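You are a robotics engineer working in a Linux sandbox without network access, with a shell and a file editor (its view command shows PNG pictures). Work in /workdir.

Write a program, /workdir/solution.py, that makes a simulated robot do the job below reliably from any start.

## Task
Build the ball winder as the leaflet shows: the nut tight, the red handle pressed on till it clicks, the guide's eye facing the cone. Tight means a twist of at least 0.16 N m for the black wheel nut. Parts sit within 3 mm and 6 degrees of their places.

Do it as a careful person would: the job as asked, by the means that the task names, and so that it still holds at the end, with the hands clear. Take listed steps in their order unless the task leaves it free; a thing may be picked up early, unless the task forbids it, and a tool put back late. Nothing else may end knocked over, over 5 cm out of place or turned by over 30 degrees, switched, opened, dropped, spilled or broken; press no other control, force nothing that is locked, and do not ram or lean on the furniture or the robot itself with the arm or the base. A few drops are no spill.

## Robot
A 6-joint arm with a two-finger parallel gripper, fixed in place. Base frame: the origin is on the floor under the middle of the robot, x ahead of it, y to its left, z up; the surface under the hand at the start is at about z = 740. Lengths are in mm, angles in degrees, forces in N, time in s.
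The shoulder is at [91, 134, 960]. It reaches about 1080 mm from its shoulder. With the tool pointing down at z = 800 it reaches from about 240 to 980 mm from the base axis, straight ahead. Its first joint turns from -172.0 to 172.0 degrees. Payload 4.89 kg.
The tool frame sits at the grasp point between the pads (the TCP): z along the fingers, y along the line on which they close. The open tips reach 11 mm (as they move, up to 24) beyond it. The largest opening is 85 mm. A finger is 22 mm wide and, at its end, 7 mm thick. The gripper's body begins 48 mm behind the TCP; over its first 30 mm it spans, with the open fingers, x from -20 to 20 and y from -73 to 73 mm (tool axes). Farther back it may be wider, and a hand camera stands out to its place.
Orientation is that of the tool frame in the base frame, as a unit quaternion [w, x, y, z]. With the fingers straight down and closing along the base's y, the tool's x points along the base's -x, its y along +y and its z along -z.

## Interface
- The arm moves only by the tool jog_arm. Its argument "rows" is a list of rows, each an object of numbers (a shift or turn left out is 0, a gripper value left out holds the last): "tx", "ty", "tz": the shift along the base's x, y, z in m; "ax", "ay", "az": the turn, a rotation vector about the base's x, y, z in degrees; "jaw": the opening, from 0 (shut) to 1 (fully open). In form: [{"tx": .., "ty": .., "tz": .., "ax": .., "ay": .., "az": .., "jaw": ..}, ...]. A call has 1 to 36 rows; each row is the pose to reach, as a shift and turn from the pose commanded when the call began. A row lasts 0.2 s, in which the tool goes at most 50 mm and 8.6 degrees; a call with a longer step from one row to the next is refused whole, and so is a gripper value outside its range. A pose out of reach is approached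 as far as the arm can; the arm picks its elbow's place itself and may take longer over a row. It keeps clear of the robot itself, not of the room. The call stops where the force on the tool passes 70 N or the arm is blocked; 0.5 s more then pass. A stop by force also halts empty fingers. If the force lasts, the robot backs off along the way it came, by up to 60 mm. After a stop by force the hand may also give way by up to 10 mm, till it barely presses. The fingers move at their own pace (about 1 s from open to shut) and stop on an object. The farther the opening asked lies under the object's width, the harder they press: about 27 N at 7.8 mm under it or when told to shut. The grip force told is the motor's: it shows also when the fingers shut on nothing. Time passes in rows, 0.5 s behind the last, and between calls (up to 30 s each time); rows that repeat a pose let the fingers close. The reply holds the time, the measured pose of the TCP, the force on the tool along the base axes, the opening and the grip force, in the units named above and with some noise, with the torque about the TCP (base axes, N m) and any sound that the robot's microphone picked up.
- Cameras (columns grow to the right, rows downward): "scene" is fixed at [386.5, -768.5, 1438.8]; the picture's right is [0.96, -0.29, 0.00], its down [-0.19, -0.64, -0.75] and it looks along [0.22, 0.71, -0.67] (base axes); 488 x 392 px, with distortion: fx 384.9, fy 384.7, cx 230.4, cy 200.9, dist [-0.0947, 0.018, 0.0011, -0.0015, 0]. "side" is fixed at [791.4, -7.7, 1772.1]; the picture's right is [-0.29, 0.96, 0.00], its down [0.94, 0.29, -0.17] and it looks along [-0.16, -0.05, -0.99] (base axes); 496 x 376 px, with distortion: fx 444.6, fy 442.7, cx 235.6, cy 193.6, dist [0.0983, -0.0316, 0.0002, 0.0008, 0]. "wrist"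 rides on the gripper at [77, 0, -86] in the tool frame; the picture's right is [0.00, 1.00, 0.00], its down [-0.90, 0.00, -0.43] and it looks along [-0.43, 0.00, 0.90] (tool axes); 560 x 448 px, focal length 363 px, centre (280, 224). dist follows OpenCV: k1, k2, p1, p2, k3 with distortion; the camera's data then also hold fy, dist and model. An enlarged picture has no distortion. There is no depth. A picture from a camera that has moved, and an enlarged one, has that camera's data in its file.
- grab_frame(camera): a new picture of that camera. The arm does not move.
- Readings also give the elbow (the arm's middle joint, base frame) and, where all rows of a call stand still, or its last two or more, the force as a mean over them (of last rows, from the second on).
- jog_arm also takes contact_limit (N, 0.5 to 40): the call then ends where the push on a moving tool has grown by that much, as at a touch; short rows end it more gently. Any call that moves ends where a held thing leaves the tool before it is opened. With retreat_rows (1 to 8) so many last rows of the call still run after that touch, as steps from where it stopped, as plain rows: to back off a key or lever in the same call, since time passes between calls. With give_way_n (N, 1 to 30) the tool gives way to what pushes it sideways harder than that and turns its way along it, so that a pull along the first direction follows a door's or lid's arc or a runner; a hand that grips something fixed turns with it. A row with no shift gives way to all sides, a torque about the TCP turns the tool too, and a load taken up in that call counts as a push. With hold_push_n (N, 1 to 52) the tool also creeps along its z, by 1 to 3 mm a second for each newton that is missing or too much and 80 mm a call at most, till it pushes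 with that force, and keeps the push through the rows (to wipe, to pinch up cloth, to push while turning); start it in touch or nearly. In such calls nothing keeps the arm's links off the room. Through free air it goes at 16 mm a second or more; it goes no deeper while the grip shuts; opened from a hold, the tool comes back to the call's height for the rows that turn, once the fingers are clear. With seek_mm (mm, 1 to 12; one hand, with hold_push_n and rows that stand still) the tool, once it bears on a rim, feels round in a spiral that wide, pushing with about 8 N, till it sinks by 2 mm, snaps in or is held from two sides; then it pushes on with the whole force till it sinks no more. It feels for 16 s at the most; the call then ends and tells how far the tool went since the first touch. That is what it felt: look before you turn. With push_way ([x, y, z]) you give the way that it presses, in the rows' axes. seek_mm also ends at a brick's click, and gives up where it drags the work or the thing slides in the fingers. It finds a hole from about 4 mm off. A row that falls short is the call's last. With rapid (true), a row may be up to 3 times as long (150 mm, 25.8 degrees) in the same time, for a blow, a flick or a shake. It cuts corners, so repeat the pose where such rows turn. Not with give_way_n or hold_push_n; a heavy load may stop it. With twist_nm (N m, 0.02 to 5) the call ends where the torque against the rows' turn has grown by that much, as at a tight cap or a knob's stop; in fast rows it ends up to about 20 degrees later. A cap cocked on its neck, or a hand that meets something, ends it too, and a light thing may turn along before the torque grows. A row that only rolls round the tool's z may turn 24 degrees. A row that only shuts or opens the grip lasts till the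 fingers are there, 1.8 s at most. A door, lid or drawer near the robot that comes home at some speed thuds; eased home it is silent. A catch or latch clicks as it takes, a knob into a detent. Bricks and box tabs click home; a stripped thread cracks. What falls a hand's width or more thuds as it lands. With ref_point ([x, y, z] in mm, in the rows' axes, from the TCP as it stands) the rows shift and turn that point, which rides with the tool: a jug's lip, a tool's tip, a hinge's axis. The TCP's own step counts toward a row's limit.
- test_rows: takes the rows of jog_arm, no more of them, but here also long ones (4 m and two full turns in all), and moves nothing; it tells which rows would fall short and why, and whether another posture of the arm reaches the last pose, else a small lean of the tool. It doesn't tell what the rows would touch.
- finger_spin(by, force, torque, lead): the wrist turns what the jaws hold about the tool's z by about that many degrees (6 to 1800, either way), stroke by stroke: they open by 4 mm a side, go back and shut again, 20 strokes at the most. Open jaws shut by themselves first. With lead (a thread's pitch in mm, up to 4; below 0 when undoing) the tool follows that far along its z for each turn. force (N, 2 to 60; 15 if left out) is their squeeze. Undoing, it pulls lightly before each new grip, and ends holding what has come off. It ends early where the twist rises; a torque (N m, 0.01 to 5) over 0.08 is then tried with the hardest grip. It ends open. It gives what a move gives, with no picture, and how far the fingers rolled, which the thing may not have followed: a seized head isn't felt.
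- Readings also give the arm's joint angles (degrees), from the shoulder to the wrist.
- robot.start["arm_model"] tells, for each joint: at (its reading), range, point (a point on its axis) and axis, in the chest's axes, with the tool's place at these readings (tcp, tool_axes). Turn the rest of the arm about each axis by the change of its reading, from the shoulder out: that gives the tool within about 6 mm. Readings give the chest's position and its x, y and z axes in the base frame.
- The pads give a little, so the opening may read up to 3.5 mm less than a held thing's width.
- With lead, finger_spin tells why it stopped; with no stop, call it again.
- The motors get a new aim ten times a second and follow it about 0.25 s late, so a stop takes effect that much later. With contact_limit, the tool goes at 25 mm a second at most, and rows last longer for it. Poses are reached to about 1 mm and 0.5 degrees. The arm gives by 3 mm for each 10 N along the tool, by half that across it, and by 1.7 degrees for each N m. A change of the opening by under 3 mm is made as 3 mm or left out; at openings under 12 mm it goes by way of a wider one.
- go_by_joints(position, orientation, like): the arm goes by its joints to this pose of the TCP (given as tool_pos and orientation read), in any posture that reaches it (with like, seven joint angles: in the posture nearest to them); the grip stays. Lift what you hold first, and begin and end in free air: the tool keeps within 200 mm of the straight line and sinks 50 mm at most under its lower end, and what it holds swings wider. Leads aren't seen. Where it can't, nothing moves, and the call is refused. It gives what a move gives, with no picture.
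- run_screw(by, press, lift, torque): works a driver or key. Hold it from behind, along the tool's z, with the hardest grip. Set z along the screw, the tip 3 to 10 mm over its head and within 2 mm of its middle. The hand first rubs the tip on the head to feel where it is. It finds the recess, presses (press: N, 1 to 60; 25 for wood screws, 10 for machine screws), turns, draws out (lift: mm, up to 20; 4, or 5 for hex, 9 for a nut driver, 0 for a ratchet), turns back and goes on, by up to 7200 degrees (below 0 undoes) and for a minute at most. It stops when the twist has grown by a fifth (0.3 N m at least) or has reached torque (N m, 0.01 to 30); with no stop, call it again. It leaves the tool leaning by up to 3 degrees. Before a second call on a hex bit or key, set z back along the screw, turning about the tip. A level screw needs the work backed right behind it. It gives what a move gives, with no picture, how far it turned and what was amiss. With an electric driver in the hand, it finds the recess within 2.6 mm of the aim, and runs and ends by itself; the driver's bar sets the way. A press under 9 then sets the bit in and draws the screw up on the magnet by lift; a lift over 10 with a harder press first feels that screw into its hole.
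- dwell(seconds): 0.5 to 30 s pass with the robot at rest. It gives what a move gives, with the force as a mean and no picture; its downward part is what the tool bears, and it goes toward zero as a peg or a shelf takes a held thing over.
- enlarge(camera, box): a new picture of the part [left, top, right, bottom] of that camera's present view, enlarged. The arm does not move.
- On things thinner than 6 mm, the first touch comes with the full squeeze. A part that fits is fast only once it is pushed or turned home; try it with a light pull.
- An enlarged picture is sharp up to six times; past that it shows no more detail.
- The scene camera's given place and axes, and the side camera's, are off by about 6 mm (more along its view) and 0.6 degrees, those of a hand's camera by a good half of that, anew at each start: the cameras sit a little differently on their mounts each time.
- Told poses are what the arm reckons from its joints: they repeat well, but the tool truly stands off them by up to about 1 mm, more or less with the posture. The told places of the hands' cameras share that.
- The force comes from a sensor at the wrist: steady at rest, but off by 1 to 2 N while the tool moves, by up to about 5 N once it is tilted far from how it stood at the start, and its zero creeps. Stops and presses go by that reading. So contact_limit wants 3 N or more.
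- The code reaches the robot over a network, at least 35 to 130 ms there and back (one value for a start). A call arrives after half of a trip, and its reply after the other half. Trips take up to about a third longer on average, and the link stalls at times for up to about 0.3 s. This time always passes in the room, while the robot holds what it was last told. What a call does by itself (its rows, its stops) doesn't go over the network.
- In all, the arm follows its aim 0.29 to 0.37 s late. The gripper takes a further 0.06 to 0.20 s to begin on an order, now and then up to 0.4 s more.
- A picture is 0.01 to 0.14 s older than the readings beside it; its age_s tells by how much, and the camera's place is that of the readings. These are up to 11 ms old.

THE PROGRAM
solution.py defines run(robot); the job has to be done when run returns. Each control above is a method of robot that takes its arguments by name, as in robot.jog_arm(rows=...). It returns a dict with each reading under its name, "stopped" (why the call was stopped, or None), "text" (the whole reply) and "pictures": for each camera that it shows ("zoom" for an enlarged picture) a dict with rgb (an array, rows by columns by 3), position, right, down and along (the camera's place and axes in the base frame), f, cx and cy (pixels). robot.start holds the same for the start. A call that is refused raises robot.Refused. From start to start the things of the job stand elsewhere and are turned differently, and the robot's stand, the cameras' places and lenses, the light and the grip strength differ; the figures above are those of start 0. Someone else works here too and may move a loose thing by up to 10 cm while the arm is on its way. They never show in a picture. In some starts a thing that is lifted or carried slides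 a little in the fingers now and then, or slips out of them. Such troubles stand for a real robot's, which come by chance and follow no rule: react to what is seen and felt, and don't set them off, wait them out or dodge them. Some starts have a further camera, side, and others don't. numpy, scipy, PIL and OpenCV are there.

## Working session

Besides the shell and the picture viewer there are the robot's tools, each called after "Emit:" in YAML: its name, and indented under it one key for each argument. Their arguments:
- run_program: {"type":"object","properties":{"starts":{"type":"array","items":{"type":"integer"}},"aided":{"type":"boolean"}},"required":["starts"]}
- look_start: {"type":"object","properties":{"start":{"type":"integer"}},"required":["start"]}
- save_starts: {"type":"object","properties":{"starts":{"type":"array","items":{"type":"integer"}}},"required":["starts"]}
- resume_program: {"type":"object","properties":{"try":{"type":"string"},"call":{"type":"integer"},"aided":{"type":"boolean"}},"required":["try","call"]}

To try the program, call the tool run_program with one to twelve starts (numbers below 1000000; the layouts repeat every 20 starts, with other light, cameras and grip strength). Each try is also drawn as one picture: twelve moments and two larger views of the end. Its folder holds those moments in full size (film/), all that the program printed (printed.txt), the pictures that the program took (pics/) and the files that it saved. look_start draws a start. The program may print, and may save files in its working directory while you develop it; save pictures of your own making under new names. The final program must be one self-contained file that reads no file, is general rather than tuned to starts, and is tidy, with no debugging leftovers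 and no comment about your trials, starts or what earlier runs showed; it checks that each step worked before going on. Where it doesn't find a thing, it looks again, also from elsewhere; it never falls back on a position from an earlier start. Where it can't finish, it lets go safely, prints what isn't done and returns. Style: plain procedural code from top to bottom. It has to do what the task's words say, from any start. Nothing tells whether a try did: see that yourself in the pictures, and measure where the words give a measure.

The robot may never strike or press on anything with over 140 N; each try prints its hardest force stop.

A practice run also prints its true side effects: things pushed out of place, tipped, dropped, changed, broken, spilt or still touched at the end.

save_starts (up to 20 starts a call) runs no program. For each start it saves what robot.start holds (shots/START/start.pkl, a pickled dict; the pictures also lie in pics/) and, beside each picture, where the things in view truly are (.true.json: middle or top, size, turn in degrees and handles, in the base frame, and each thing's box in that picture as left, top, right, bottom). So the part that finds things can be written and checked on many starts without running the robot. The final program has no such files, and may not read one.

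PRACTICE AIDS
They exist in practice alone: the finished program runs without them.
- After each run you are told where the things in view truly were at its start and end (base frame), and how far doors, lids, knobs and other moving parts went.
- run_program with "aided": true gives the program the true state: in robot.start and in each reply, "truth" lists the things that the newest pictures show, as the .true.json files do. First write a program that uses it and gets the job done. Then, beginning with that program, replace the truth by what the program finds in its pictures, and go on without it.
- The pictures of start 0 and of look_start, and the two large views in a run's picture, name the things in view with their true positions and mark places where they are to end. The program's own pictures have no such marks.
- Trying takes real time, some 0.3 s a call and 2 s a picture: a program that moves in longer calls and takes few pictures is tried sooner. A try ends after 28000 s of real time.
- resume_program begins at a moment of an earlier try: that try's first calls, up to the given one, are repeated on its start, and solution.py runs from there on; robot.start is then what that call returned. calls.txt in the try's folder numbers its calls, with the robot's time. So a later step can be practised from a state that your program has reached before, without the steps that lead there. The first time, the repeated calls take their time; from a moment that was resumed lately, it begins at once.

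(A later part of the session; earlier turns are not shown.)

Emit:
run_program:
  starts: [112,113,114,115,116,117,118,119,120,121,122,123]

```text
start 112: the program ran to its end; ended at 547 s after 185 calls; force stops 0; side effects: none; picture: runs/034_start112/film.png
truly, at the start (base frame, mm): brass bush middle [496.0, 203.0, 745.0], turned -128.0 degrees; brass bush middle [793.0, 257.0, 745.0], turned -68.0 degrees; drive wheel middle [806.0, -184.0, 758.0], turned 31.0 degrees; slanted spindle head middle [887.0, 216.0, 776.0], turned 59.0 degrees; winding cone middle [805.0, 439.0, 783.0], turned -47.0 degrees; yarn guide middle [658.0, -352.0, 796.0], turned 87.0 degrees; black wheel nut middle [596.0, -189.0, 747.0], turned 15.0 degrees; red crank handle middle [672.0, -116.0, 752.0], turned 101.0 degrees
truly, at the end (base frame, mm): brass bush middle [784.0, 68.0, 763.0], turned -143.0 degrees; drive wheel middle [784.0, -20.0, 786.0], turned -89.0 degrees; slanted spindle head middle [784.0, 68.0, 804.0], turned -90.0 degrees; winding cone middle [784.0, 84.0, 850.0], turned -61.0 degrees; yarn guide middle [784.0, 152.0, 800.0], turned 90.0 degrees; black wheel nut middle [784.0, -20.0, 806.0], turned 37.0 degrees; red crank handle middle [785.0, -62.0, 808.0], turned -149.0 degrees; ball winder leaflet middle [1050.0, 101.0, 873.0], turned -94.0 degrees
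The ball winder is built.

start 113: the program ran to its end; ended at 584 s after 204 calls; force stops 0; side effects: none; picture: runs/034_start113/film.png
truly, at the start (base frame, mm): brass bush middle [855.0, 43.0, 745.0], turned -7.0 degrees; brass bush middle [862.0, 240.0, 745.0], turned -53.0 degrees; drive wheel middle [771.0, -251.0, 758.0], turned 24.0 degrees; slanted spindle head middle [527.0, 100.0, 776.0], turned 149.0 degrees; winding cone middle [781.0, 171.0, 783.0], turned 26.0 degrees; yarn guide middle [503.0, -153.0, 796.0], turned 36.0 degrees; black wheel nut middle [621.0, 35.0, 747.0], turned -112.0 degrees; red crank handle middle [845.0, -481.0, 752.0], turned 161.0 degrees
truly, at the end (base frame, mm): brass bush middle [734.0, -70.0, 763.0], turned -22.0 degrees; brass bush middle [734.0, 18.0, 763.0], turned -83.0 degrees; drive wheel middle [734.0, -70.0, 786.0], turned -89.0 degrees; slanted spindle head middle [734.0, 19.0, 804.0], turned -90.0 degrees; winding cone middle [735.0, 33.0, 850.0], turned 26.0 degrees; yarn guide middle [734.0, 102.0, 800.0], turned -90.0 degrees; black wheel nut middle [734.0, -70.0, 806.0], turned -104.0 degrees; red crank handle middle [735.0, -112.0, 808.0], turned -158.0 degrees; ball winder leaflet middle [1022.0, -24.0, 873.0], turned -93.0 degrees
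The ball winder is built.

start 114: the program ran to its end; ended at 714 s after 260 calls; force stops 0; side effects: none; picture: runs/034_start114/film.png
truly, at the start (base frame, mm): brass bush middle [160.0, 689.0, 745.0], turned 61.0 degrees; brass bush middle [218.0, 879.0, 745.0], turned -157.0 degrees; drive wheel middle [677.0, 614.0, 758.0], turned 95.0 degrees; slanted spindle head middle [49.0, 696.0, 776.0], turned 134.0 degrees; winding cone middle [127.0, 851.0, 783.0], turned 74.0 degrees; yarn guide middle [659.0, 448.0, 796.0], turned -154.0 degrees; black wheel nut middle [214.0, 501.0, 747.0], turned 171.0 degrees; red crank handle middle [483.0, 610.0, 752.0], turned -36.0 degrees
truly, at the end (base frame, mm): brass bush middle [357.0, 682.0, 763.0], turned 46.0 degrees; brass bush middle [294.0, 744.0, 763.0], turned -172.0 degrees; drive wheel middle [356.0, 682.0, 786.0], turned -45.0 degrees; slanted spindle head middle [294.0, 744.0, 804.0], turned -45.0 degrees; winding cone middle [283.0, 754.0, 850.0], turned 58.0 degrees; yarn guide middle [234.0, 803.0, 800.0], turned -45.0 degrees; black wheel nut middle [357.0, 682.0, 806.0], turned -164.0 degrees; red crank handle middle [386.0, 652.0, 808.0], turned -105.0 degrees; ball winder leaflet middle [512.0, 920.0, 873.0], turned -45.0 degrees
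Trouble: the nut is not where it was.
Trouble: the spindle has slipped out of the fingers.
The ball winder is built.

start 115: the program ran to its end; ended at 581 s after 200 calls; force stops 0; side effects: none; picture: runs/034_start115/film.png
truly, at the start (base frame, mm): brass bush middle [783.0, 78.0, 745.0], turned -173.0 degrees; brass bush middle [491.0, 285.0, 745.0], turned 15.0 degrees; drive wheel middle [506.0, -11.0, 758.0], turned 121.0 degrees; slanted spindle head middle [770.0, 279.0, 776.0], turned -22.0 degrees; winding cone middle [650.0, 218.0, 783.0], turned -117.0 degrees; yarn guide middle [721.0, -297.0, 796.0], turned 44.0 degrees; black wheel nut middle [773.0, -68.0, 747.0], turned 135.0 degrees; red crank handle middle [540.0, -215.0, 752.0], turned -167.0 degrees; drilled offcut middle [644.0, -405.0, 751.0], turned -90.0 degrees
truly, at the end (base frame, mm): brass bush middle [684.0, 19.0, 763.0], turned 173.0 degrees; brass bush middle [684.0, -70.0, 763.0], turned -21.0 degrees; drive wheel middle [684.0, -70.0, 786.0], turned -89.0 degrees; slanted spindle head middle [684.0, 18.0, 804.0], turned -89.0 degrees; winding cone middle [684.0, 33.0, 850.0], turned -133.0 degrees; yarn guide middle [683.0, 102.0, 800.0], turned -90.0 degrees; black wheel nut middle [684.0, -70.0, 806.0], turned 120.0 degrees; red crank handle middle [685.0, -112.0, 808.0], turned -150.0 degrees; ball winder leaflet middle [936.0, -115.0, 873.0], turned -89.0 degrees
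Trouble: the bush is not where it was.
The ball winder is built.

start 116: the program ran to its end; ended at 580 s after 189 calls; force stops 0; side effects: none; picture: runs/034_start116/film.png
truly, at the start (base frame, mm): brass bush middle [844.0, -37.0, 745.0], turned -132.0 degrees; brass bush middle [580.0, -33.0, 745.0], turned -159.0 degrees; drive wheel middle [741.0, -279.0, 758.0], turned 176.0 degrees; slanted spindle head middle [845.0, 188.0, 776.0], turned 78.0 degrees; winding cone middle [786.0, 277.0, 783.0], turned 3.0 degrees; yarn guide middle [913.0, -368.0, 796.0], turned -120.0 degrees; black wheel nut middle [625.0, -284.0, 747.0], turned -28.0 degrees; red crank handle middle [511.0, -36.0, 752.0], turned -130.0 degrees; drilled offcut middle [694.0, -405.0, 751.0], turned -90.0 degrees
truly, at the end (base frame, mm): brass bush middle [734.0, 18.0, 763.0], turned -132.0 degrees; brass bush middle [734.0, -70.0, 763.0], turned -158.0 degrees; drive wheel middle [734.0, -70.0, 786.0], turned -88.0 degrees; slanted spindle head middle [734.0, 18.0, 804.0], turned -89.0 degrees; winding cone middle [733.0, 33.0, 850.0], turned -11.0 degrees; yarn guide middle [734.0, 102.0, 800.0], turned -90.0 degrees; black wheel nut middle [734.0, -70.0, 806.0], turned -12.0 degrees; red crank handle middle [736.0, -112.0, 808.0], turned -149.0 degrees; ball winder leaflet middle [1036.0, 51.0, 873.0], turned -91.0 degrees
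The ball winder is built.

start 117: the program ran to its end; ended at 709 s after 263 calls; force stops 0; side effects: none; picture: runs/034_start117/film.png
truly, at the start (base frame, mm): brass bush middle [861.0, 293.0, 745.0], turned -116.0 degrees; brass bush middle [813.0, 387.0, 745.0], turned -8.0 degrees; drive wheel middle [738.0, -216.0, 758.0], turned -107.0 degrees; slanted spindle head middle [554.0, 44.0, 776.0], turned -180.0 degrees; winding cone middle [727.0, 250.0, 783.0], turned -114.0 degrees; yarn guide middle [669.0, -457.0, 796.0], turned -136.0 degrees; black wheel nut middle [767.0, 80.0, 747.0], turned 72.0 degrees; red crank handle middle [454.0, -278.0, 752.0], turned -122.0 degrees
truly, at the end (base frame, mm): brass bush middle [684.0, 69.0, 763.0], turned -116.0 degrees; brass bush middle [684.0, -20.0, 763.0], turned -19.0 degrees; drive wheel middle [684.0, -20.0, 786.0], turned -90.0 degrees; slanted spindle head middle [684.0, 69.0, 804.0], turned -91.0 degrees; winding cone middle [683.0, 84.0, 850.0], turned -133.0 degrees; yarn guide middle [683.0, 152.0, 800.0], turned -90.0 degrees; black wheel nut middle [684.0, -20.0, 806.0], turned 57.0 degrees; red crank handle middle [684.0, -62.0, 808.0], turned -160.0 degrees; ball winder leaflet middle [953.0, 26.0, 873.0], turned -94.0 degrees
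Trouble: the bush has slipped out of the fingers.
Trouble: the wheel's bush is not on its place.
Trouble: the spindle is not where it was.
The ball winder is built.

start 118: the program ran to its end; ended at 635 s after 224 calls; force stops 0; side effects: none; picture: runs/034_start118/film.png
truly, at the start (base frame, mm): brass bush middle [528.0, 13.0, 745.0], turned -165.0 degrees; brass bush middle [593.0, 252.0, 745.0], turned 104.0 degrees; drive wheel middle [673.0, -244.0, 758.0], turned 92.0 degrees; slanted spindle head middle [543.0, 76.0, 776.0], turned 98.0 degrees; winding cone middle [726.0, 206.0, 783.0], turned 54.0 degrees; yarn guide middle [713.0, -507.0, 796.0], turned -68.0 degrees; black wheel nut middle [567.0, -78.0, 747.0], turned 145.0 degrees; red crank handle middle [545.0, -186.0, 752.0], turned -41.0 degrees
truly, at the end (base frame, mm): brass bush middle [684.0, -70.0, 763.0], turned 165.0 degrees; brass bush middle [684.0, 19.0, 763.0], turned 74.0 degrees; drive wheel middle [684.0, -70.0, 786.0], turned -89.0 degrees; slanted spindle head middle [684.0, 18.0, 804.0], turned -90.0 degrees; winding cone middle [684.0, 33.0, 850.0], turned 51.0 degrees; yarn guide middle [684.0, 102.0, 800.0], turned -90.0 degrees; black wheel nut middle [684.0, -70.0, 806.0], turned 171.0 degrees; red crank handle middle [685.0, -112.0, 808.0], turned -159.0 degrees; ball winder leaflet middle [978.0, -39.0, 873.0], turned -86.0 degrees
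Trouble: the wheel is not where it was.
The ball winder is built.

start 119: the program ran to its end; ended at 720 s after 262 calls; force stops 0; side effects: none; picture: runs/034_start119/film.png
truly, at the start (base frame, mm): brass bush middle [920.0, 341.0, 745.0], turned -103.0 degrees; brass bush middle [672.0, -66.0, 745.0], turned 35.0 degrees; drive wheel middle [839.0, -255.0, 758.0], turned -89.0 degrees; slanted spindle head middle [707.0, 160.0, 776.0], turned 8.0 degrees; winding cone middle [849.0, 206.0, 783.0], turned 163.0 degrees; yarn guide middle [758.0, -106.0, 796.0], turned -22.0 degrees; black wheel nut middle [837.0, -483.0, 747.0], turned 68.0 degrees; red crank handle middle [717.0, -283.0, 752.0], turned 52.0 degrees
truly, at the end (base frame, mm): brass bush middle [834.0, -70.0, 763.0], turned -131.0 degrees; brass bush middle [834.0, 19.0, 763.0], turned 35.0 degrees; drive wheel middle [834.0, -70.0, 786.0], turned -90.0 degrees; slanted spindle head middle [834.0, 18.0, 804.0], turned -90.0 degrees; winding cone middle [834.0, 34.0, 850.0], turned 164.0 degrees; yarn guide middle [834.0, 102.0, 800.0], turned -90.0 degrees; black wheel nut middle [834.0, -70.0, 806.0], turned 98.0 degrees; red crank handle middle [834.0, -112.0, 808.0], turned -151.0 degrees; ball winder leaflet middle [1098.0, -28.0, 873.0], turned -81.0 degrees
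Trouble: the bush has slipped out of the fingers.
Trouble: the wheel has slipped out of the fingers.
The ball winder is built.

start 120: the program ran to its end; ended at 579 s after 204 calls; force stops 0; side effects: none; picture: runs/034_start120/film.png
truly, at the start (base frame, mm): brass bush middle [578.0, 59.0, 745.0], turned 63.0 degrees; brass bush middle [583.0, -23.0, 745.0], turned -66.0 degrees; drive wheel middle [716.0, -284.0, 758.0], turned -77.0 degrees; slanted spindle head middle [692.0, 194.0, 776.0], turned 133.0 degrees; winding cone middle [774.0, 204.0, 783.0], turned -100.0 degrees; yarn guide middle [565.0, -362.0, 796.0], turned 37.0 degrees; black wheel nut middle [545.0, -132.0, 747.0], turned -123.0 degrees; red crank handle middle [509.0, -428.0, 752.0], turned -106.0 degrees; drilled offcut middle [694.0, -455.0, 751.0], turned -90.0 degrees
truly, at the end (base frame, mm): brass bush middle [734.0, -31.0, 763.0], turned 63.0 degrees; brass bush middle [734.0, -120.0, 763.0], turned -65.0 degrees; drive wheel middle [734.0, -120.0, 786.0], turned -89.0 degrees; slanted spindle head middle [734.0, -32.0, 804.0], turned -90.0 degrees; winding cone middle [734.0, -17.0, 850.0], turned -101.0 degrees; yarn guide middle [734.0, 52.0, 800.0], turned -90.0 degrees; black wheel nut middle [734.0, -120.0, 806.0], turned -103.0 degrees; red crank handle middle [735.0, -162.0, 808.0], turned -139.0 degrees; ball winder leaflet middle [991.0, -3.0, 873.0], turned -85.0 degrees
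The ball winder is built.

start 121: the program ran to its end; ended at 847 s after 311 calls; force stops 0; side effects: none; picture: runs/034_start121/film.png
truly, at the start (base frame, mm): brass bush middle [875.0, 392.0, 745.0], turned -157.0 degrees; brass bush middle [667.0, 80.0, 745.0], turned 178.0 degrees; drive wheel middle [958.0, -354.0, 758.0], turned 90.0 degrees; slanted spindle head middle [869.0, -11.0, 776.0], turned 95.0 degrees; winding cone middle [730.0, 213.0, 783.0], turned -38.0 degrees; yarn guide middle [807.0, -213.0, 796.0], turned 82.0 degrees; black wheel nut middle [623.0, -150.0, 747.0], turned -155.0 degrees; red crank handle middle [571.0, -73.0, 752.0], turned -114.0 degrees; drilled offcut middle [744.0, -405.0, 751.0], turned -90.0 degrees
truly, at the end (base frame, mm): brass bush middle [784.0, -70.0, 763.0], turned 74.0 degrees; brass bush middle [784.0, 18.0, 763.0], turned 163.0 degrees; drive wheel middle [784.0, -70.0, 786.0], turned -89.0 degrees; slanted spindle head middle [784.0, 19.0, 804.0], turned -91.0 degrees; winding cone middle [784.0, 34.0, 850.0], turned -34.0 degrees; yarn guide middle [784.0, 102.0, 800.0], turned -90.0 degrees; black wheel nut middle [784.0, -70.0, 806.0], turned -133.0 degrees; red crank handle middle [785.0, -112.0, 808.0], turned -137.0 degrees; ball winder leaflet middle [1043.0, 46.0, 873.0], turned -101.0 degrees
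Trouble: the bush has slipped out of the fingers.
Trouble: the bush has slipped out of the fingers.
Trouble: the guide has slipped out of the fingers.
Trouble: the guide has slipped out of the fingers.
The ball winder is built.

start 122: the program ran to its end; ended at 598 s after 210 calls; force stops 0; side effects: none; picture: runs/034_start122/film.png
truly, at the start (base frame, mm): brass bush middle [891.0, 267.0, 745.0], turned 134.0 degrees; brass bush middle [932.0, 194.0, 745.0], turned 111.0 degrees; drive wheel middle [803.0, -230.0, 758.0], turned -11.0 degrees; slanted spindle head middle [698.0, 153.0, 776.0], turned 169.0 degrees; winding cone middle [715.0, 265.0, 783.0], turned 89.0 degrees; yarn guide middle [965.0, -250.0, 796.0], turned -150.0 degrees; black wheel nut middle [653.0, 39.0, 747.0], turned 108.0 degrees; red crank handle middle [609.0, -269.0, 752.0], turned -120.0 degrees
truly, at the end (base frame, mm): brass bush middle [834.0, 69.0, 763.0], turned 118.0 degrees; brass bush middle [834.0, -20.0, 763.0], turned 97.0 degrees; drive wheel middle [834.0, -20.0, 786.0], turned -89.0 degrees; slanted spindle head middle [834.0, 68.0, 804.0], turned -91.0 degrees; winding cone middle [834.0, 83.0, 850.0], turned 72.0 degrees; yarn guide middle [834.0, 152.0, 800.0], turned 90.0 degrees; black wheel nut middle [834.0, -20.0, 806.0], turned 109.0 degrees; red crank handle middle [835.0, -62.0, 808.0], turned -161.0 degrees; ball winder leaflet middle [1114.0, -6.0, 873.0], turned -89.0 degrees
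The ball winder is built.

start 123: the program ran to its end; ended at 548 s after 185 calls; force stops 0; side effects: none; picture: runs/034_start123/film.png
truly, at the start (base frame, mm): brass bush middle [654.0, 379.0, 745.0], turned -135.0 degrees; brass bush middle [843.0, 306.0, 745.0], turned -118.0 degrees; drive wheel middle [832.0, -241.0, 758.0], turned 78.0 degrees; slanted spindle head middle [513.0, 106.0, 776.0], turned 140.0 degrees; winding cone middle [679.0, 491.0, 783.0], turned -40.0 degrees; yarn guide middle [601.0, -207.0, 796.0], turned -179.0 degrees; black wheel nut middle [603.0, 58.0, 747.0], turned 32.0 degrees; red crank handle middle [551.0, -19.0, 752.0], turned -128.0 degrees
truly, at the end (base frame, mm): brass bush middle [734.0, 119.0, 763.0], turned -150.0 degrees; brass bush middle [734.0, 30.0, 763.0], turned -148.0 degrees; drive wheel middle [734.0, 30.0, 786.0], turned -90.0 degrees; slanted spindle head middle [734.0, 119.0, 804.0], turned -90.0 degrees; winding cone middle [733.0, 134.0, 850.0], turned -70.0 degrees; yarn guide middle [734.0, 202.0, 800.0], turned 89.0 degrees; black wheel nut middle [734.0, 30.0, 806.0], turned 44.0 degrees; red crank handle middle [734.0, -12.0, 808.0], turned -150.0 degrees; ball winder leaflet middle [1005.0, 76.0, 873.0], turned -92.0 degrees
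The ball winder is built.
```

View /workdir/runs/034_start112/film.png

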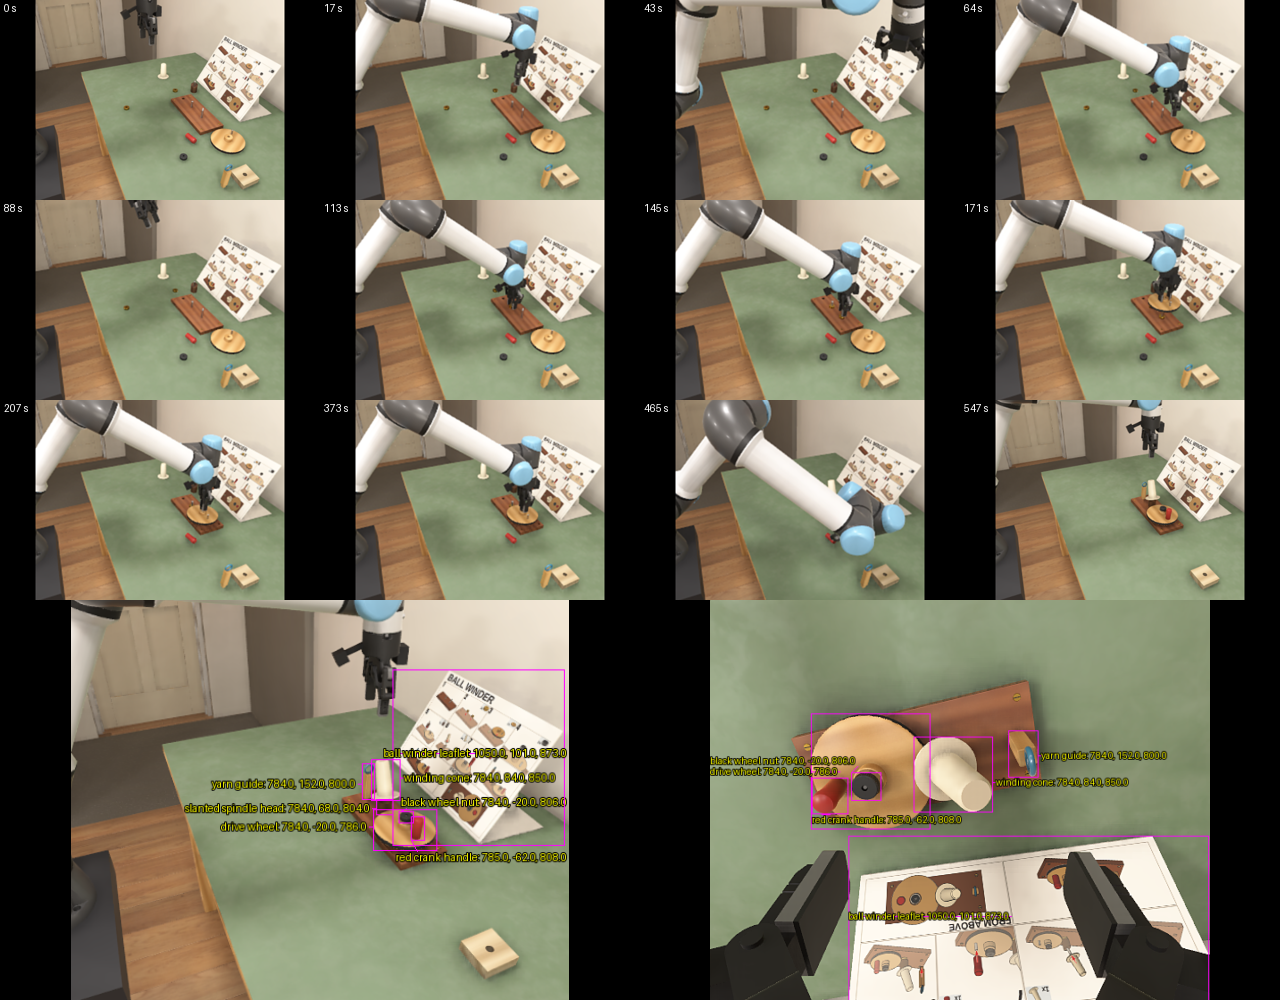

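Emit:
run_program:
  starts: [5124,5125,5126,5127,5128,5129,5130,5131,5134,5137]

```text
start 5124: the program ran to its end; ended at 581 s after 196 calls; force stops 0; side effects: none; picture: runs/035_start5124/film.png
truly, at the start (base frame, mm): brass bush middle [990.0, 364.0, 745.0], turned -145.0 degrees; brass bush middle [651.0, 79.0, 745.0], turned 3.0 degrees; drive wheel middle [910.0, -320.0, 758.0], turned 157.0 degrees; slanted spindle head middle [774.0, 349.0, 776.0], turned -82.0 degrees; winding cone middle [739.0, 264.0, 783.0], turned -83.0 degrees; yarn guide middle [544.0, -335.0, 796.0], turned 32.0 degrees; black wheel nut middle [534.0, 8.0, 747.0], turned -105.0 degrees; red crank handle middle [697.0, -15.0, 752.0], turned -43.0 degrees; drilled offcut middle [744.0, -355.0, 751.0], turned -90.0 degrees
truly, at the end (base frame, mm): brass bush middle [784.0, -20.0, 763.0], turned -175.0 degrees; brass bush middle [784.0, 69.0, 763.0], turned 3.0 degrees; drive wheel middle [784.0, -20.0, 786.0], turned -89.0 degrees; slanted spindle head middle [784.0, 69.0, 804.0], turned -90.0 degrees; winding cone middle [784.0, 84.0, 850.0], turned -98.0 degrees; yarn guide middle [784.0, 152.0, 800.0], turned -90.0 degrees; black wheel nut middle [784.0, -20.0, 806.0], turned -96.0 degrees; red crank handle middle [785.0, -62.0, 808.0], turned 135.0 degrees; ball winder leaflet middle [1033.0, 53.0, 873.0], turned -86.0 degrees
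The ball winder is built.

start 5125: the program ran to its end; ended at 588 s after 203 calls; force stops 0; side effects: none; picture: runs/035_start5125/film.png
truly, at the start (base frame, mm): brass bush middle [848.0, 269.0, 745.0], turned -91.0 degrees; brass bush middle [711.0, 391.0, 745.0], turned -90.0 degrees; drive wheel middle [988.0, -253.0, 758.0], turned -106.0 degrees; slanted spindle head middle [670.0, 131.0, 776.0], turned 153.0 degrees; winding cone middle [643.0, 24.0, 783.0], turned 149.0 degrees; yarn guide middle [748.0, -186.0, 796.0], turned -45.0 degrees; black wheel nut middle [575.0, -385.0, 747.0], turned 90.0 degrees; red crank handle middle [611.0, -95.0, 752.0], turned -33.0 degrees
truly, at the end (base frame, mm): brass bush middle [784.0, -20.0, 763.0], turned -120.0 degrees; brass bush middle [784.0, 68.0, 763.0], turned -105.0 degrees; drive wheel middle [784.0, -20.0, 786.0], turned -89.0 degrees; slanted spindle head middle [784.0, 69.0, 804.0], turned -89.0 degrees; winding cone middle [783.0, 84.0, 850.0], turned 166.0 degrees; yarn guide middle [783.0, 152.0, 800.0], turned -90.0 degrees; black wheel nut middle [784.0, -20.0, 806.0], turned 131.0 degrees; red crank handle middle [785.0, -62.0, 808.0], turned -158.0 degrees; ball winder leaflet middle [1062.0, 92.0, 873.0], turned -92.0 degrees
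The ball winder is built.

start 5126: the program ran to its end; ended at 589 s after 194 calls; force stops 0; side effects: none; picture: runs/035_start5126/film.png
truly, at the start (base frame, mm): brass bush middle [461.0, 138.0, 745.0], turned 83.0 degrees; brass bush middle [616.0, 149.0, 745.0], turned -92.0 degrees; drive wheel middle [784.0, -401.0, 758.0], turned -1.0 degrees; slanted spindle head middle [907.0, 252.0, 776.0], turned 156.0 degrees; winding cone middle [727.0, 164.0, 783.0], turned 50.0 degrees; yarn guide middle [475.0, -82.0, 796.0], turned 118.0 degrees; black wheel nut middle [446.0, -420.0, 747.0], turned 25.0 degrees; red crank handle middle [703.0, -271.0, 752.0], turned -166.0 degrees
truly, at the end (base frame, mm): brass bush middle [684.0, -120.0, 763.0], turned 55.0 degrees; brass bush middle [684.0, -32.0, 763.0], turned -107.0 degrees; drive wheel middle [684.0, -120.0, 786.0], turned -90.0 degrees; slanted spindle head middle [684.0, -31.0, 804.0], turned -90.0 degrees; winding cone middle [684.0, -16.0, 850.0], turned 48.0 degrees; yarn guide middle [684.0, 52.0, 800.0], turned 90.0 degrees; black wheel nut middle [684.0, -120.0, 806.0], turned 55.0 degrees; red crank handle middle [684.0, -162.0, 808.0], turned -159.0 degrees; ball winder leaflet middle [939.0, -43.0, 873.0], turned -96.0 degrees
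The ball winder is built.

start 5127: the program ran to its end; ended at 560 s after 184 calls; force stops 0; side effects: none; picture: runs/035_start5127/film.png
truly, at the start (base frame, mm): brass bush middle [570.0, -131.0, 745.0], turned 84.0 degrees; brass bush middle [534.0, 171.0, 745.0], turned 24.0 degrees; drive wheel middle [912.0, -372.0, 758.0], turned 9.0 degrees; slanted spindle head middle [494.0, -77.0, 776.0], turned 150.0 degrees; winding cone middle [767.0, 272.0, 783.0], turned 26.0 degrees; yarn guide middle [640.0, -261.0, 796.0], turned 55.0 degrees; black wheel nut middle [587.0, -323.0, 747.0], turned 13.0 degrees; red crank handle middle [528.0, -276.0, 752.0], turned 171.0 degrees
truly, at the end (base frame, mm): brass bush middle [684.0, -120.0, 763.0], turned 84.0 degrees; brass bush middle [684.0, -31.0, 763.0], turned 9.0 degrees; drive wheel middle [684.0, -120.0, 786.0], turned -91.0 degrees; slanted spindle head middle [684.0, -31.0, 804.0], turned -90.0 degrees; winding cone middle [684.0, -16.0, 850.0], turned 9.0 degrees; yarn guide middle [684.0, 52.0, 800.0], turned 90.0 degrees; black wheel nut middle [684.0, -120.0, 806.0], turned 35.0 degrees; red crank handle middle [683.0, -162.0, 808.0], turned -138.0 degrees; ball winder leaflet middle [974.0, 9.0, 873.0], turned -89.0 degrees
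The ball winder is built.

start 5128: the program ran to its end; ended at 727 s after 269 calls; force stops 0; side effects: none; picture: runs/035_start5128/film.png
truly, at the start (base frame, mm): brass bush middle [591.0, 68.0, 745.0], turned 159.0 degrees; brass bush middle [458.0, 38.0, 745.0], turned -147.0 degrees; drive wheel middle [713.0, -232.0, 758.0], turned -35.0 degrees; slanted spindle head middle [804.0, -35.0, 776.0], turned -56.0 degrees; winding cone middle [417.0, 180.0, 783.0], turned 145.0 degrees; yarn guide middle [776.0, -409.0, 796.0], turned 35.0 degrees; black wheel nut middle [502.0, -74.0, 747.0], turned -110.0 degrees; red crank handle middle [532.0, -278.0, 752.0], turned 20.0 degrees
truly, at the end (base frame, mm): brass bush middle [684.0, 18.0, 763.0], turned 142.0 degrees; brass bush middle [684.0, -70.0, 763.0], turned -147.0 degrees; drive wheel middle [684.0, -70.0, 786.0], turned -88.0 degrees; slanted spindle head middle [684.0, 18.0, 804.0], turned -90.0 degrees; winding cone middle [684.0, 33.0, 850.0], turned 146.0 degrees; yarn guide middle [684.0, 102.0, 800.0], turned -90.0 degrees; black wheel nut middle [684.0, -70.0, 806.0], turned -93.0 degrees; red crank handle middle [685.0, -112.0, 808.0], turned 112.0 degrees; ball winder leaflet middle [965.0, -78.0, 873.0], turned -94.0 degrees
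Trouble: the handle has slipped out of the fingers.
Trouble: the handle has slipped out of the fingers.
Trouble: the guide has slipped out of the fingers.
Trouble: the guide has slipped out of the fingers.
The ball winder is built.

start 5129: the program ran to its end; ended at 604 s after 202 calls; force stops 0; side effects: none; picture: runs/035_start5129/film.png
truly, at the start (base frame, mm): brass bush middle [615.0, 7.0, 745.0], turned -64.0 degrees; brass bush middle [805.0, 295.0, 745.0], turned -139.0 degrees; drive wheel middle [765.0, -201.0, 758.0], turned 28.0 degrees; slanted spindle head middle [774.0, 356.0, 776.0], turned 54.0 degrees; winding cone middle [641.0, 317.0, 783.0], turned 157.0 degrees; yarn guide middle [621.0, -80.0, 796.0], turned -63.0 degrees; black wheel nut middle [882.0, 46.0, 747.0], turned 107.0 degrees; red crank handle middle [610.0, -141.0, 752.0], turned 166.0 degrees
truly, at the end (base frame, mm): brass bush middle [784.0, -20.0, 763.0], turned -63.0 degrees; brass bush middle [784.0, 69.0, 763.0], turned -124.0 degrees; drive wheel middle [784.0, -20.0, 786.0], turned -89.0 degrees; slanted spindle head middle [784.0, 68.0, 804.0], turned -91.0 degrees; winding cone middle [784.0, 84.0, 850.0], turned 143.0 degrees; yarn guide middle [783.0, 152.0, 800.0], turned -90.0 degrees; black wheel nut middle [784.0, -20.0, 806.0], turned 99.0 degrees; red crank handle middle [785.0, -62.0, 808.0], turned -151.0 degrees; ball winder leaflet middle [1053.0, 84.0, 873.0], turned -81.0 degrees
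Trouble: the wheel is not where it was.
The ball winder is built.

start 5130: the program ran to its end; ended at 697 s after 247 calls; force stops 0; side effects: none; picture: runs/035_start5130/film.png
truly, at the start (base frame, mm): brass bush middle [596.0, 267.0, 745.0], turned 33.0 degrees; brass bush middle [687.0, 268.0, 745.0], turned 112.0 degrees; drive wheel middle [777.0, -375.0, 758.0], turned 96.0 degrees; slanted spindle head middle [792.0, 384.0, 776.0], turned -60.0 degrees; winding cone middle [500.0, 81.0, 783.0], turned 52.0 degrees; yarn guide middle [598.0, -309.0, 796.0], turned 144.0 degrees; black wheel nut middle [517.0, -94.0, 747.0], turned -99.0 degrees; red crank handle middle [596.0, 5.0, 752.0], turned 94.0 degrees
truly, at the end (base frame, mm): brass bush middle [684.0, 19.0, 763.0], turned 3.0 degrees; brass bush middle [684.0, -70.0, 763.0], turned 82.0 degrees; drive wheel middle [684.0, -70.0, 786.0], turned -90.0 degrees; slanted spindle head middle [684.0, 19.0, 804.0], turned -90.0 degrees; winding cone middle [684.0, 34.0, 850.0], turned 50.0 degrees; yarn guide middle [684.0, 102.0, 800.0], turned 90.0 degrees; black wheel nut middle [684.0, -70.0, 806.0], turned -79.0 degrees; red crank handle middle [684.0, -112.0, 808.0], turned -139.0 degrees; ball winder leaflet middle [906.0, 54.0, 873.0], turned -83.0 degrees
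Trouble: the guide has slipped out of the fingers.
Trouble: the guide has slipped out of the fingers.
The ball winder is built.

start 5131: the program ran to its end; ended at 592 s after 208 calls; force stops 0; side effects: none; picture: runs/035_start5131/film.png
truly, at the start (base frame, mm): brass bush middle [643.0, -145.0, 745.0], turned 95.0 degrees; brass bush middle [525.0, 23.0, 745.0], turned 19.0 degrees; drive wheel middle [831.0, -312.0, 758.0], turned -6.0 degrees; slanted spindle head middle [866.0, 90.0, 776.0], turned 139.0 degrees; winding cone middle [858.0, 213.0, 783.0], turned 170.0 degrees; yarn guide middle [552.0, -361.0, 796.0], turned -88.0 degrees; black wheel nut middle [892.0, -76.0, 747.0], turned 130.0 degrees; red crank handle middle [576.0, -270.0, 752.0], turned 170.0 degrees
truly, at the end (base frame, mm): brass bush middle [784.0, -120.0, 763.0], turned 110.0 degrees; brass bush middle [784.0, -32.0, 763.0], turned 19.0 degrees; drive wheel middle [784.0, -120.0, 786.0], turned -89.0 degrees; slanted spindle head middle [784.0, -32.0, 804.0], turned -90.0 degrees; winding cone middle [783.0, -17.0, 850.0], turned 170.0 degrees; yarn guide middle [784.0, 52.0, 800.0], turned -90.0 degrees; black wheel nut middle [784.0, -120.0, 806.0], turned 130.0 degrees; red crank handle middle [785.0, -162.0, 808.0], turned -136.0 degrees; ball winder leaflet middle [1043.0, -2.0, 873.0], turned -93.0 degrees
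The ball winder is built.

start 5134: the program ran to its end; ended at 582 s after 190 calls; force stops 0; side effects: none; picture: runs/035_start5134/film.png
truly, at the start (base frame, mm): brass bush middle [160.0, 689.0, 745.0], turned 61.0 degrees; brass bush middle [218.0, 879.0, 745.0], turned -157.0 degrees; drive wheel middle [677.0, 614.0, 758.0], turned 95.0 degrees; slanted spindle head middle [49.0, 696.0, 776.0], turned 134.0 degrees; winding cone middle [127.0, 851.0, 783.0], turned 74.0 degrees; yarn guide middle [659.0, 448.0, 796.0], turned -154.0 degrees; black wheel nut middle [214.0, 501.0, 747.0], turned 171.0 degrees; red crank handle middle [483.0, 610.0, 752.0], turned -36.0 degrees
truly, at the end (base frame, mm): brass bush middle [357.0, 682.0, 763.0], turned 46.0 degrees; brass bush middle [294.0, 745.0, 763.0], turned -172.0 degrees; drive wheel middle [356.0, 682.0, 786.0], turned -46.0 degrees; slanted spindle head middle [294.0, 744.0, 804.0], turned -45.0 degrees; winding cone middle [283.0, 755.0, 850.0], turned 59.0 degrees; yarn guide middle [234.0, 803.0, 800.0], turned -45.0 degrees; black wheel nut middle [357.0, 682.0, 806.0], turned 175.0 degrees; red crank handle middle [386.0, 652.0, 808.0], turned -107.0 degrees; ball winder leaflet middle [512.0, 920.0, 873.0], turned -45.0 degrees
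The ball winder is built.

start 5137: the program ran to its end; ended at 621 s after 215 calls; force stops 0; side effects: none; picture: runs/035_start5137/film.png
truly, at the start (base frame, mm): brass bush middle [861.0, 293.0, 745.0], turned -116.0 degrees; brass bush middle [813.0, 387.0, 745.0], turned -8.0 degrees; drive wheel middle [738.0, -216.0, 758.0], turned -107.0 degrees; slanted spindle head middle [554.0, 44.0, 776.0], turned -180.0 degrees; winding cone middle [727.0, 250.0, 783.0], turned -114.0 degrees; yarn guide middle [669.0, -457.0, 796.0], turned -136.0 degrees; black wheel nut middle [767.0, 80.0, 747.0], turned 72.0 degrees; red crank handle middle [454.0, -278.0, 752.0], turned -122.0 degrees
truly, at the end (base frame, mm): brass bush middle [684.0, 68.0, 763.0], turned -131.0 degrees; brass bush middle [684.0, -20.0, 763.0], turned -39.0 degrees; drive wheel middle [684.0, -20.0, 786.0], turned -89.0 degrees; slanted spindle head middle [684.0, 68.0, 804.0], turned -90.0 degrees; winding cone middle [684.0, 83.0, 850.0], turned -131.0 degrees; yarn guide middle [684.0, 152.0, 800.0], turned -90.0 degrees; black wheel nut middle [684.0, -20.0, 806.0], turned 57.0 degrees; red crank handle middle [685.0, -62.0, 808.0], turned -160.0 degrees; ball winder leaflet middle [953.0, 26.0, 873.0], turned -94.0 degrees
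The ball winder is built.
```

```bash
cd /workdir && for d in runs/034_* runs/035_*; do cmp -s solution.py $d/solution.py || echo differs $d; done; ls -d runs/034_* runs/035_* | wc -l; grep -l "is built" runs/03[45]_*/printed.txt | wc -l; echo slips $(cat runs/03[45]_*/printed.txt | grep -c slipped) in $(grep -l slipped runs/03[45]_*/printed.txt | wc -l); echo moved $(cat runs/03[45]_*/printed.txt | grep -c "not where") in $(grep -l "not where" runs/03[45]_*/printed.txt | wc -l); cat runs/03[45]_*/printed.txt | sort | uniq -c
```

```text
22
22
slips 14 in 6
moved 5 in 5
     22 The ball winder is built.
      4 Trouble: the bush has slipped out of the fingers.
      1 Trouble: the bush is not where it was.
      6 Trouble: the guide has slipped out of the fingers.
      2 Trouble: the handle has slipped out of the fingers.
      1 Trouble: the nut is not where it was.
      1 Trouble: the spindle has slipped out of the fingers.
      1 Trouble: the spindle is not where it was.
      1 Trouble: the wheel has slipped out of the fingers.
      2 Trouble: the wheel is not where it was.
      1 Trouble: the wheel's bush is not on its place.
```

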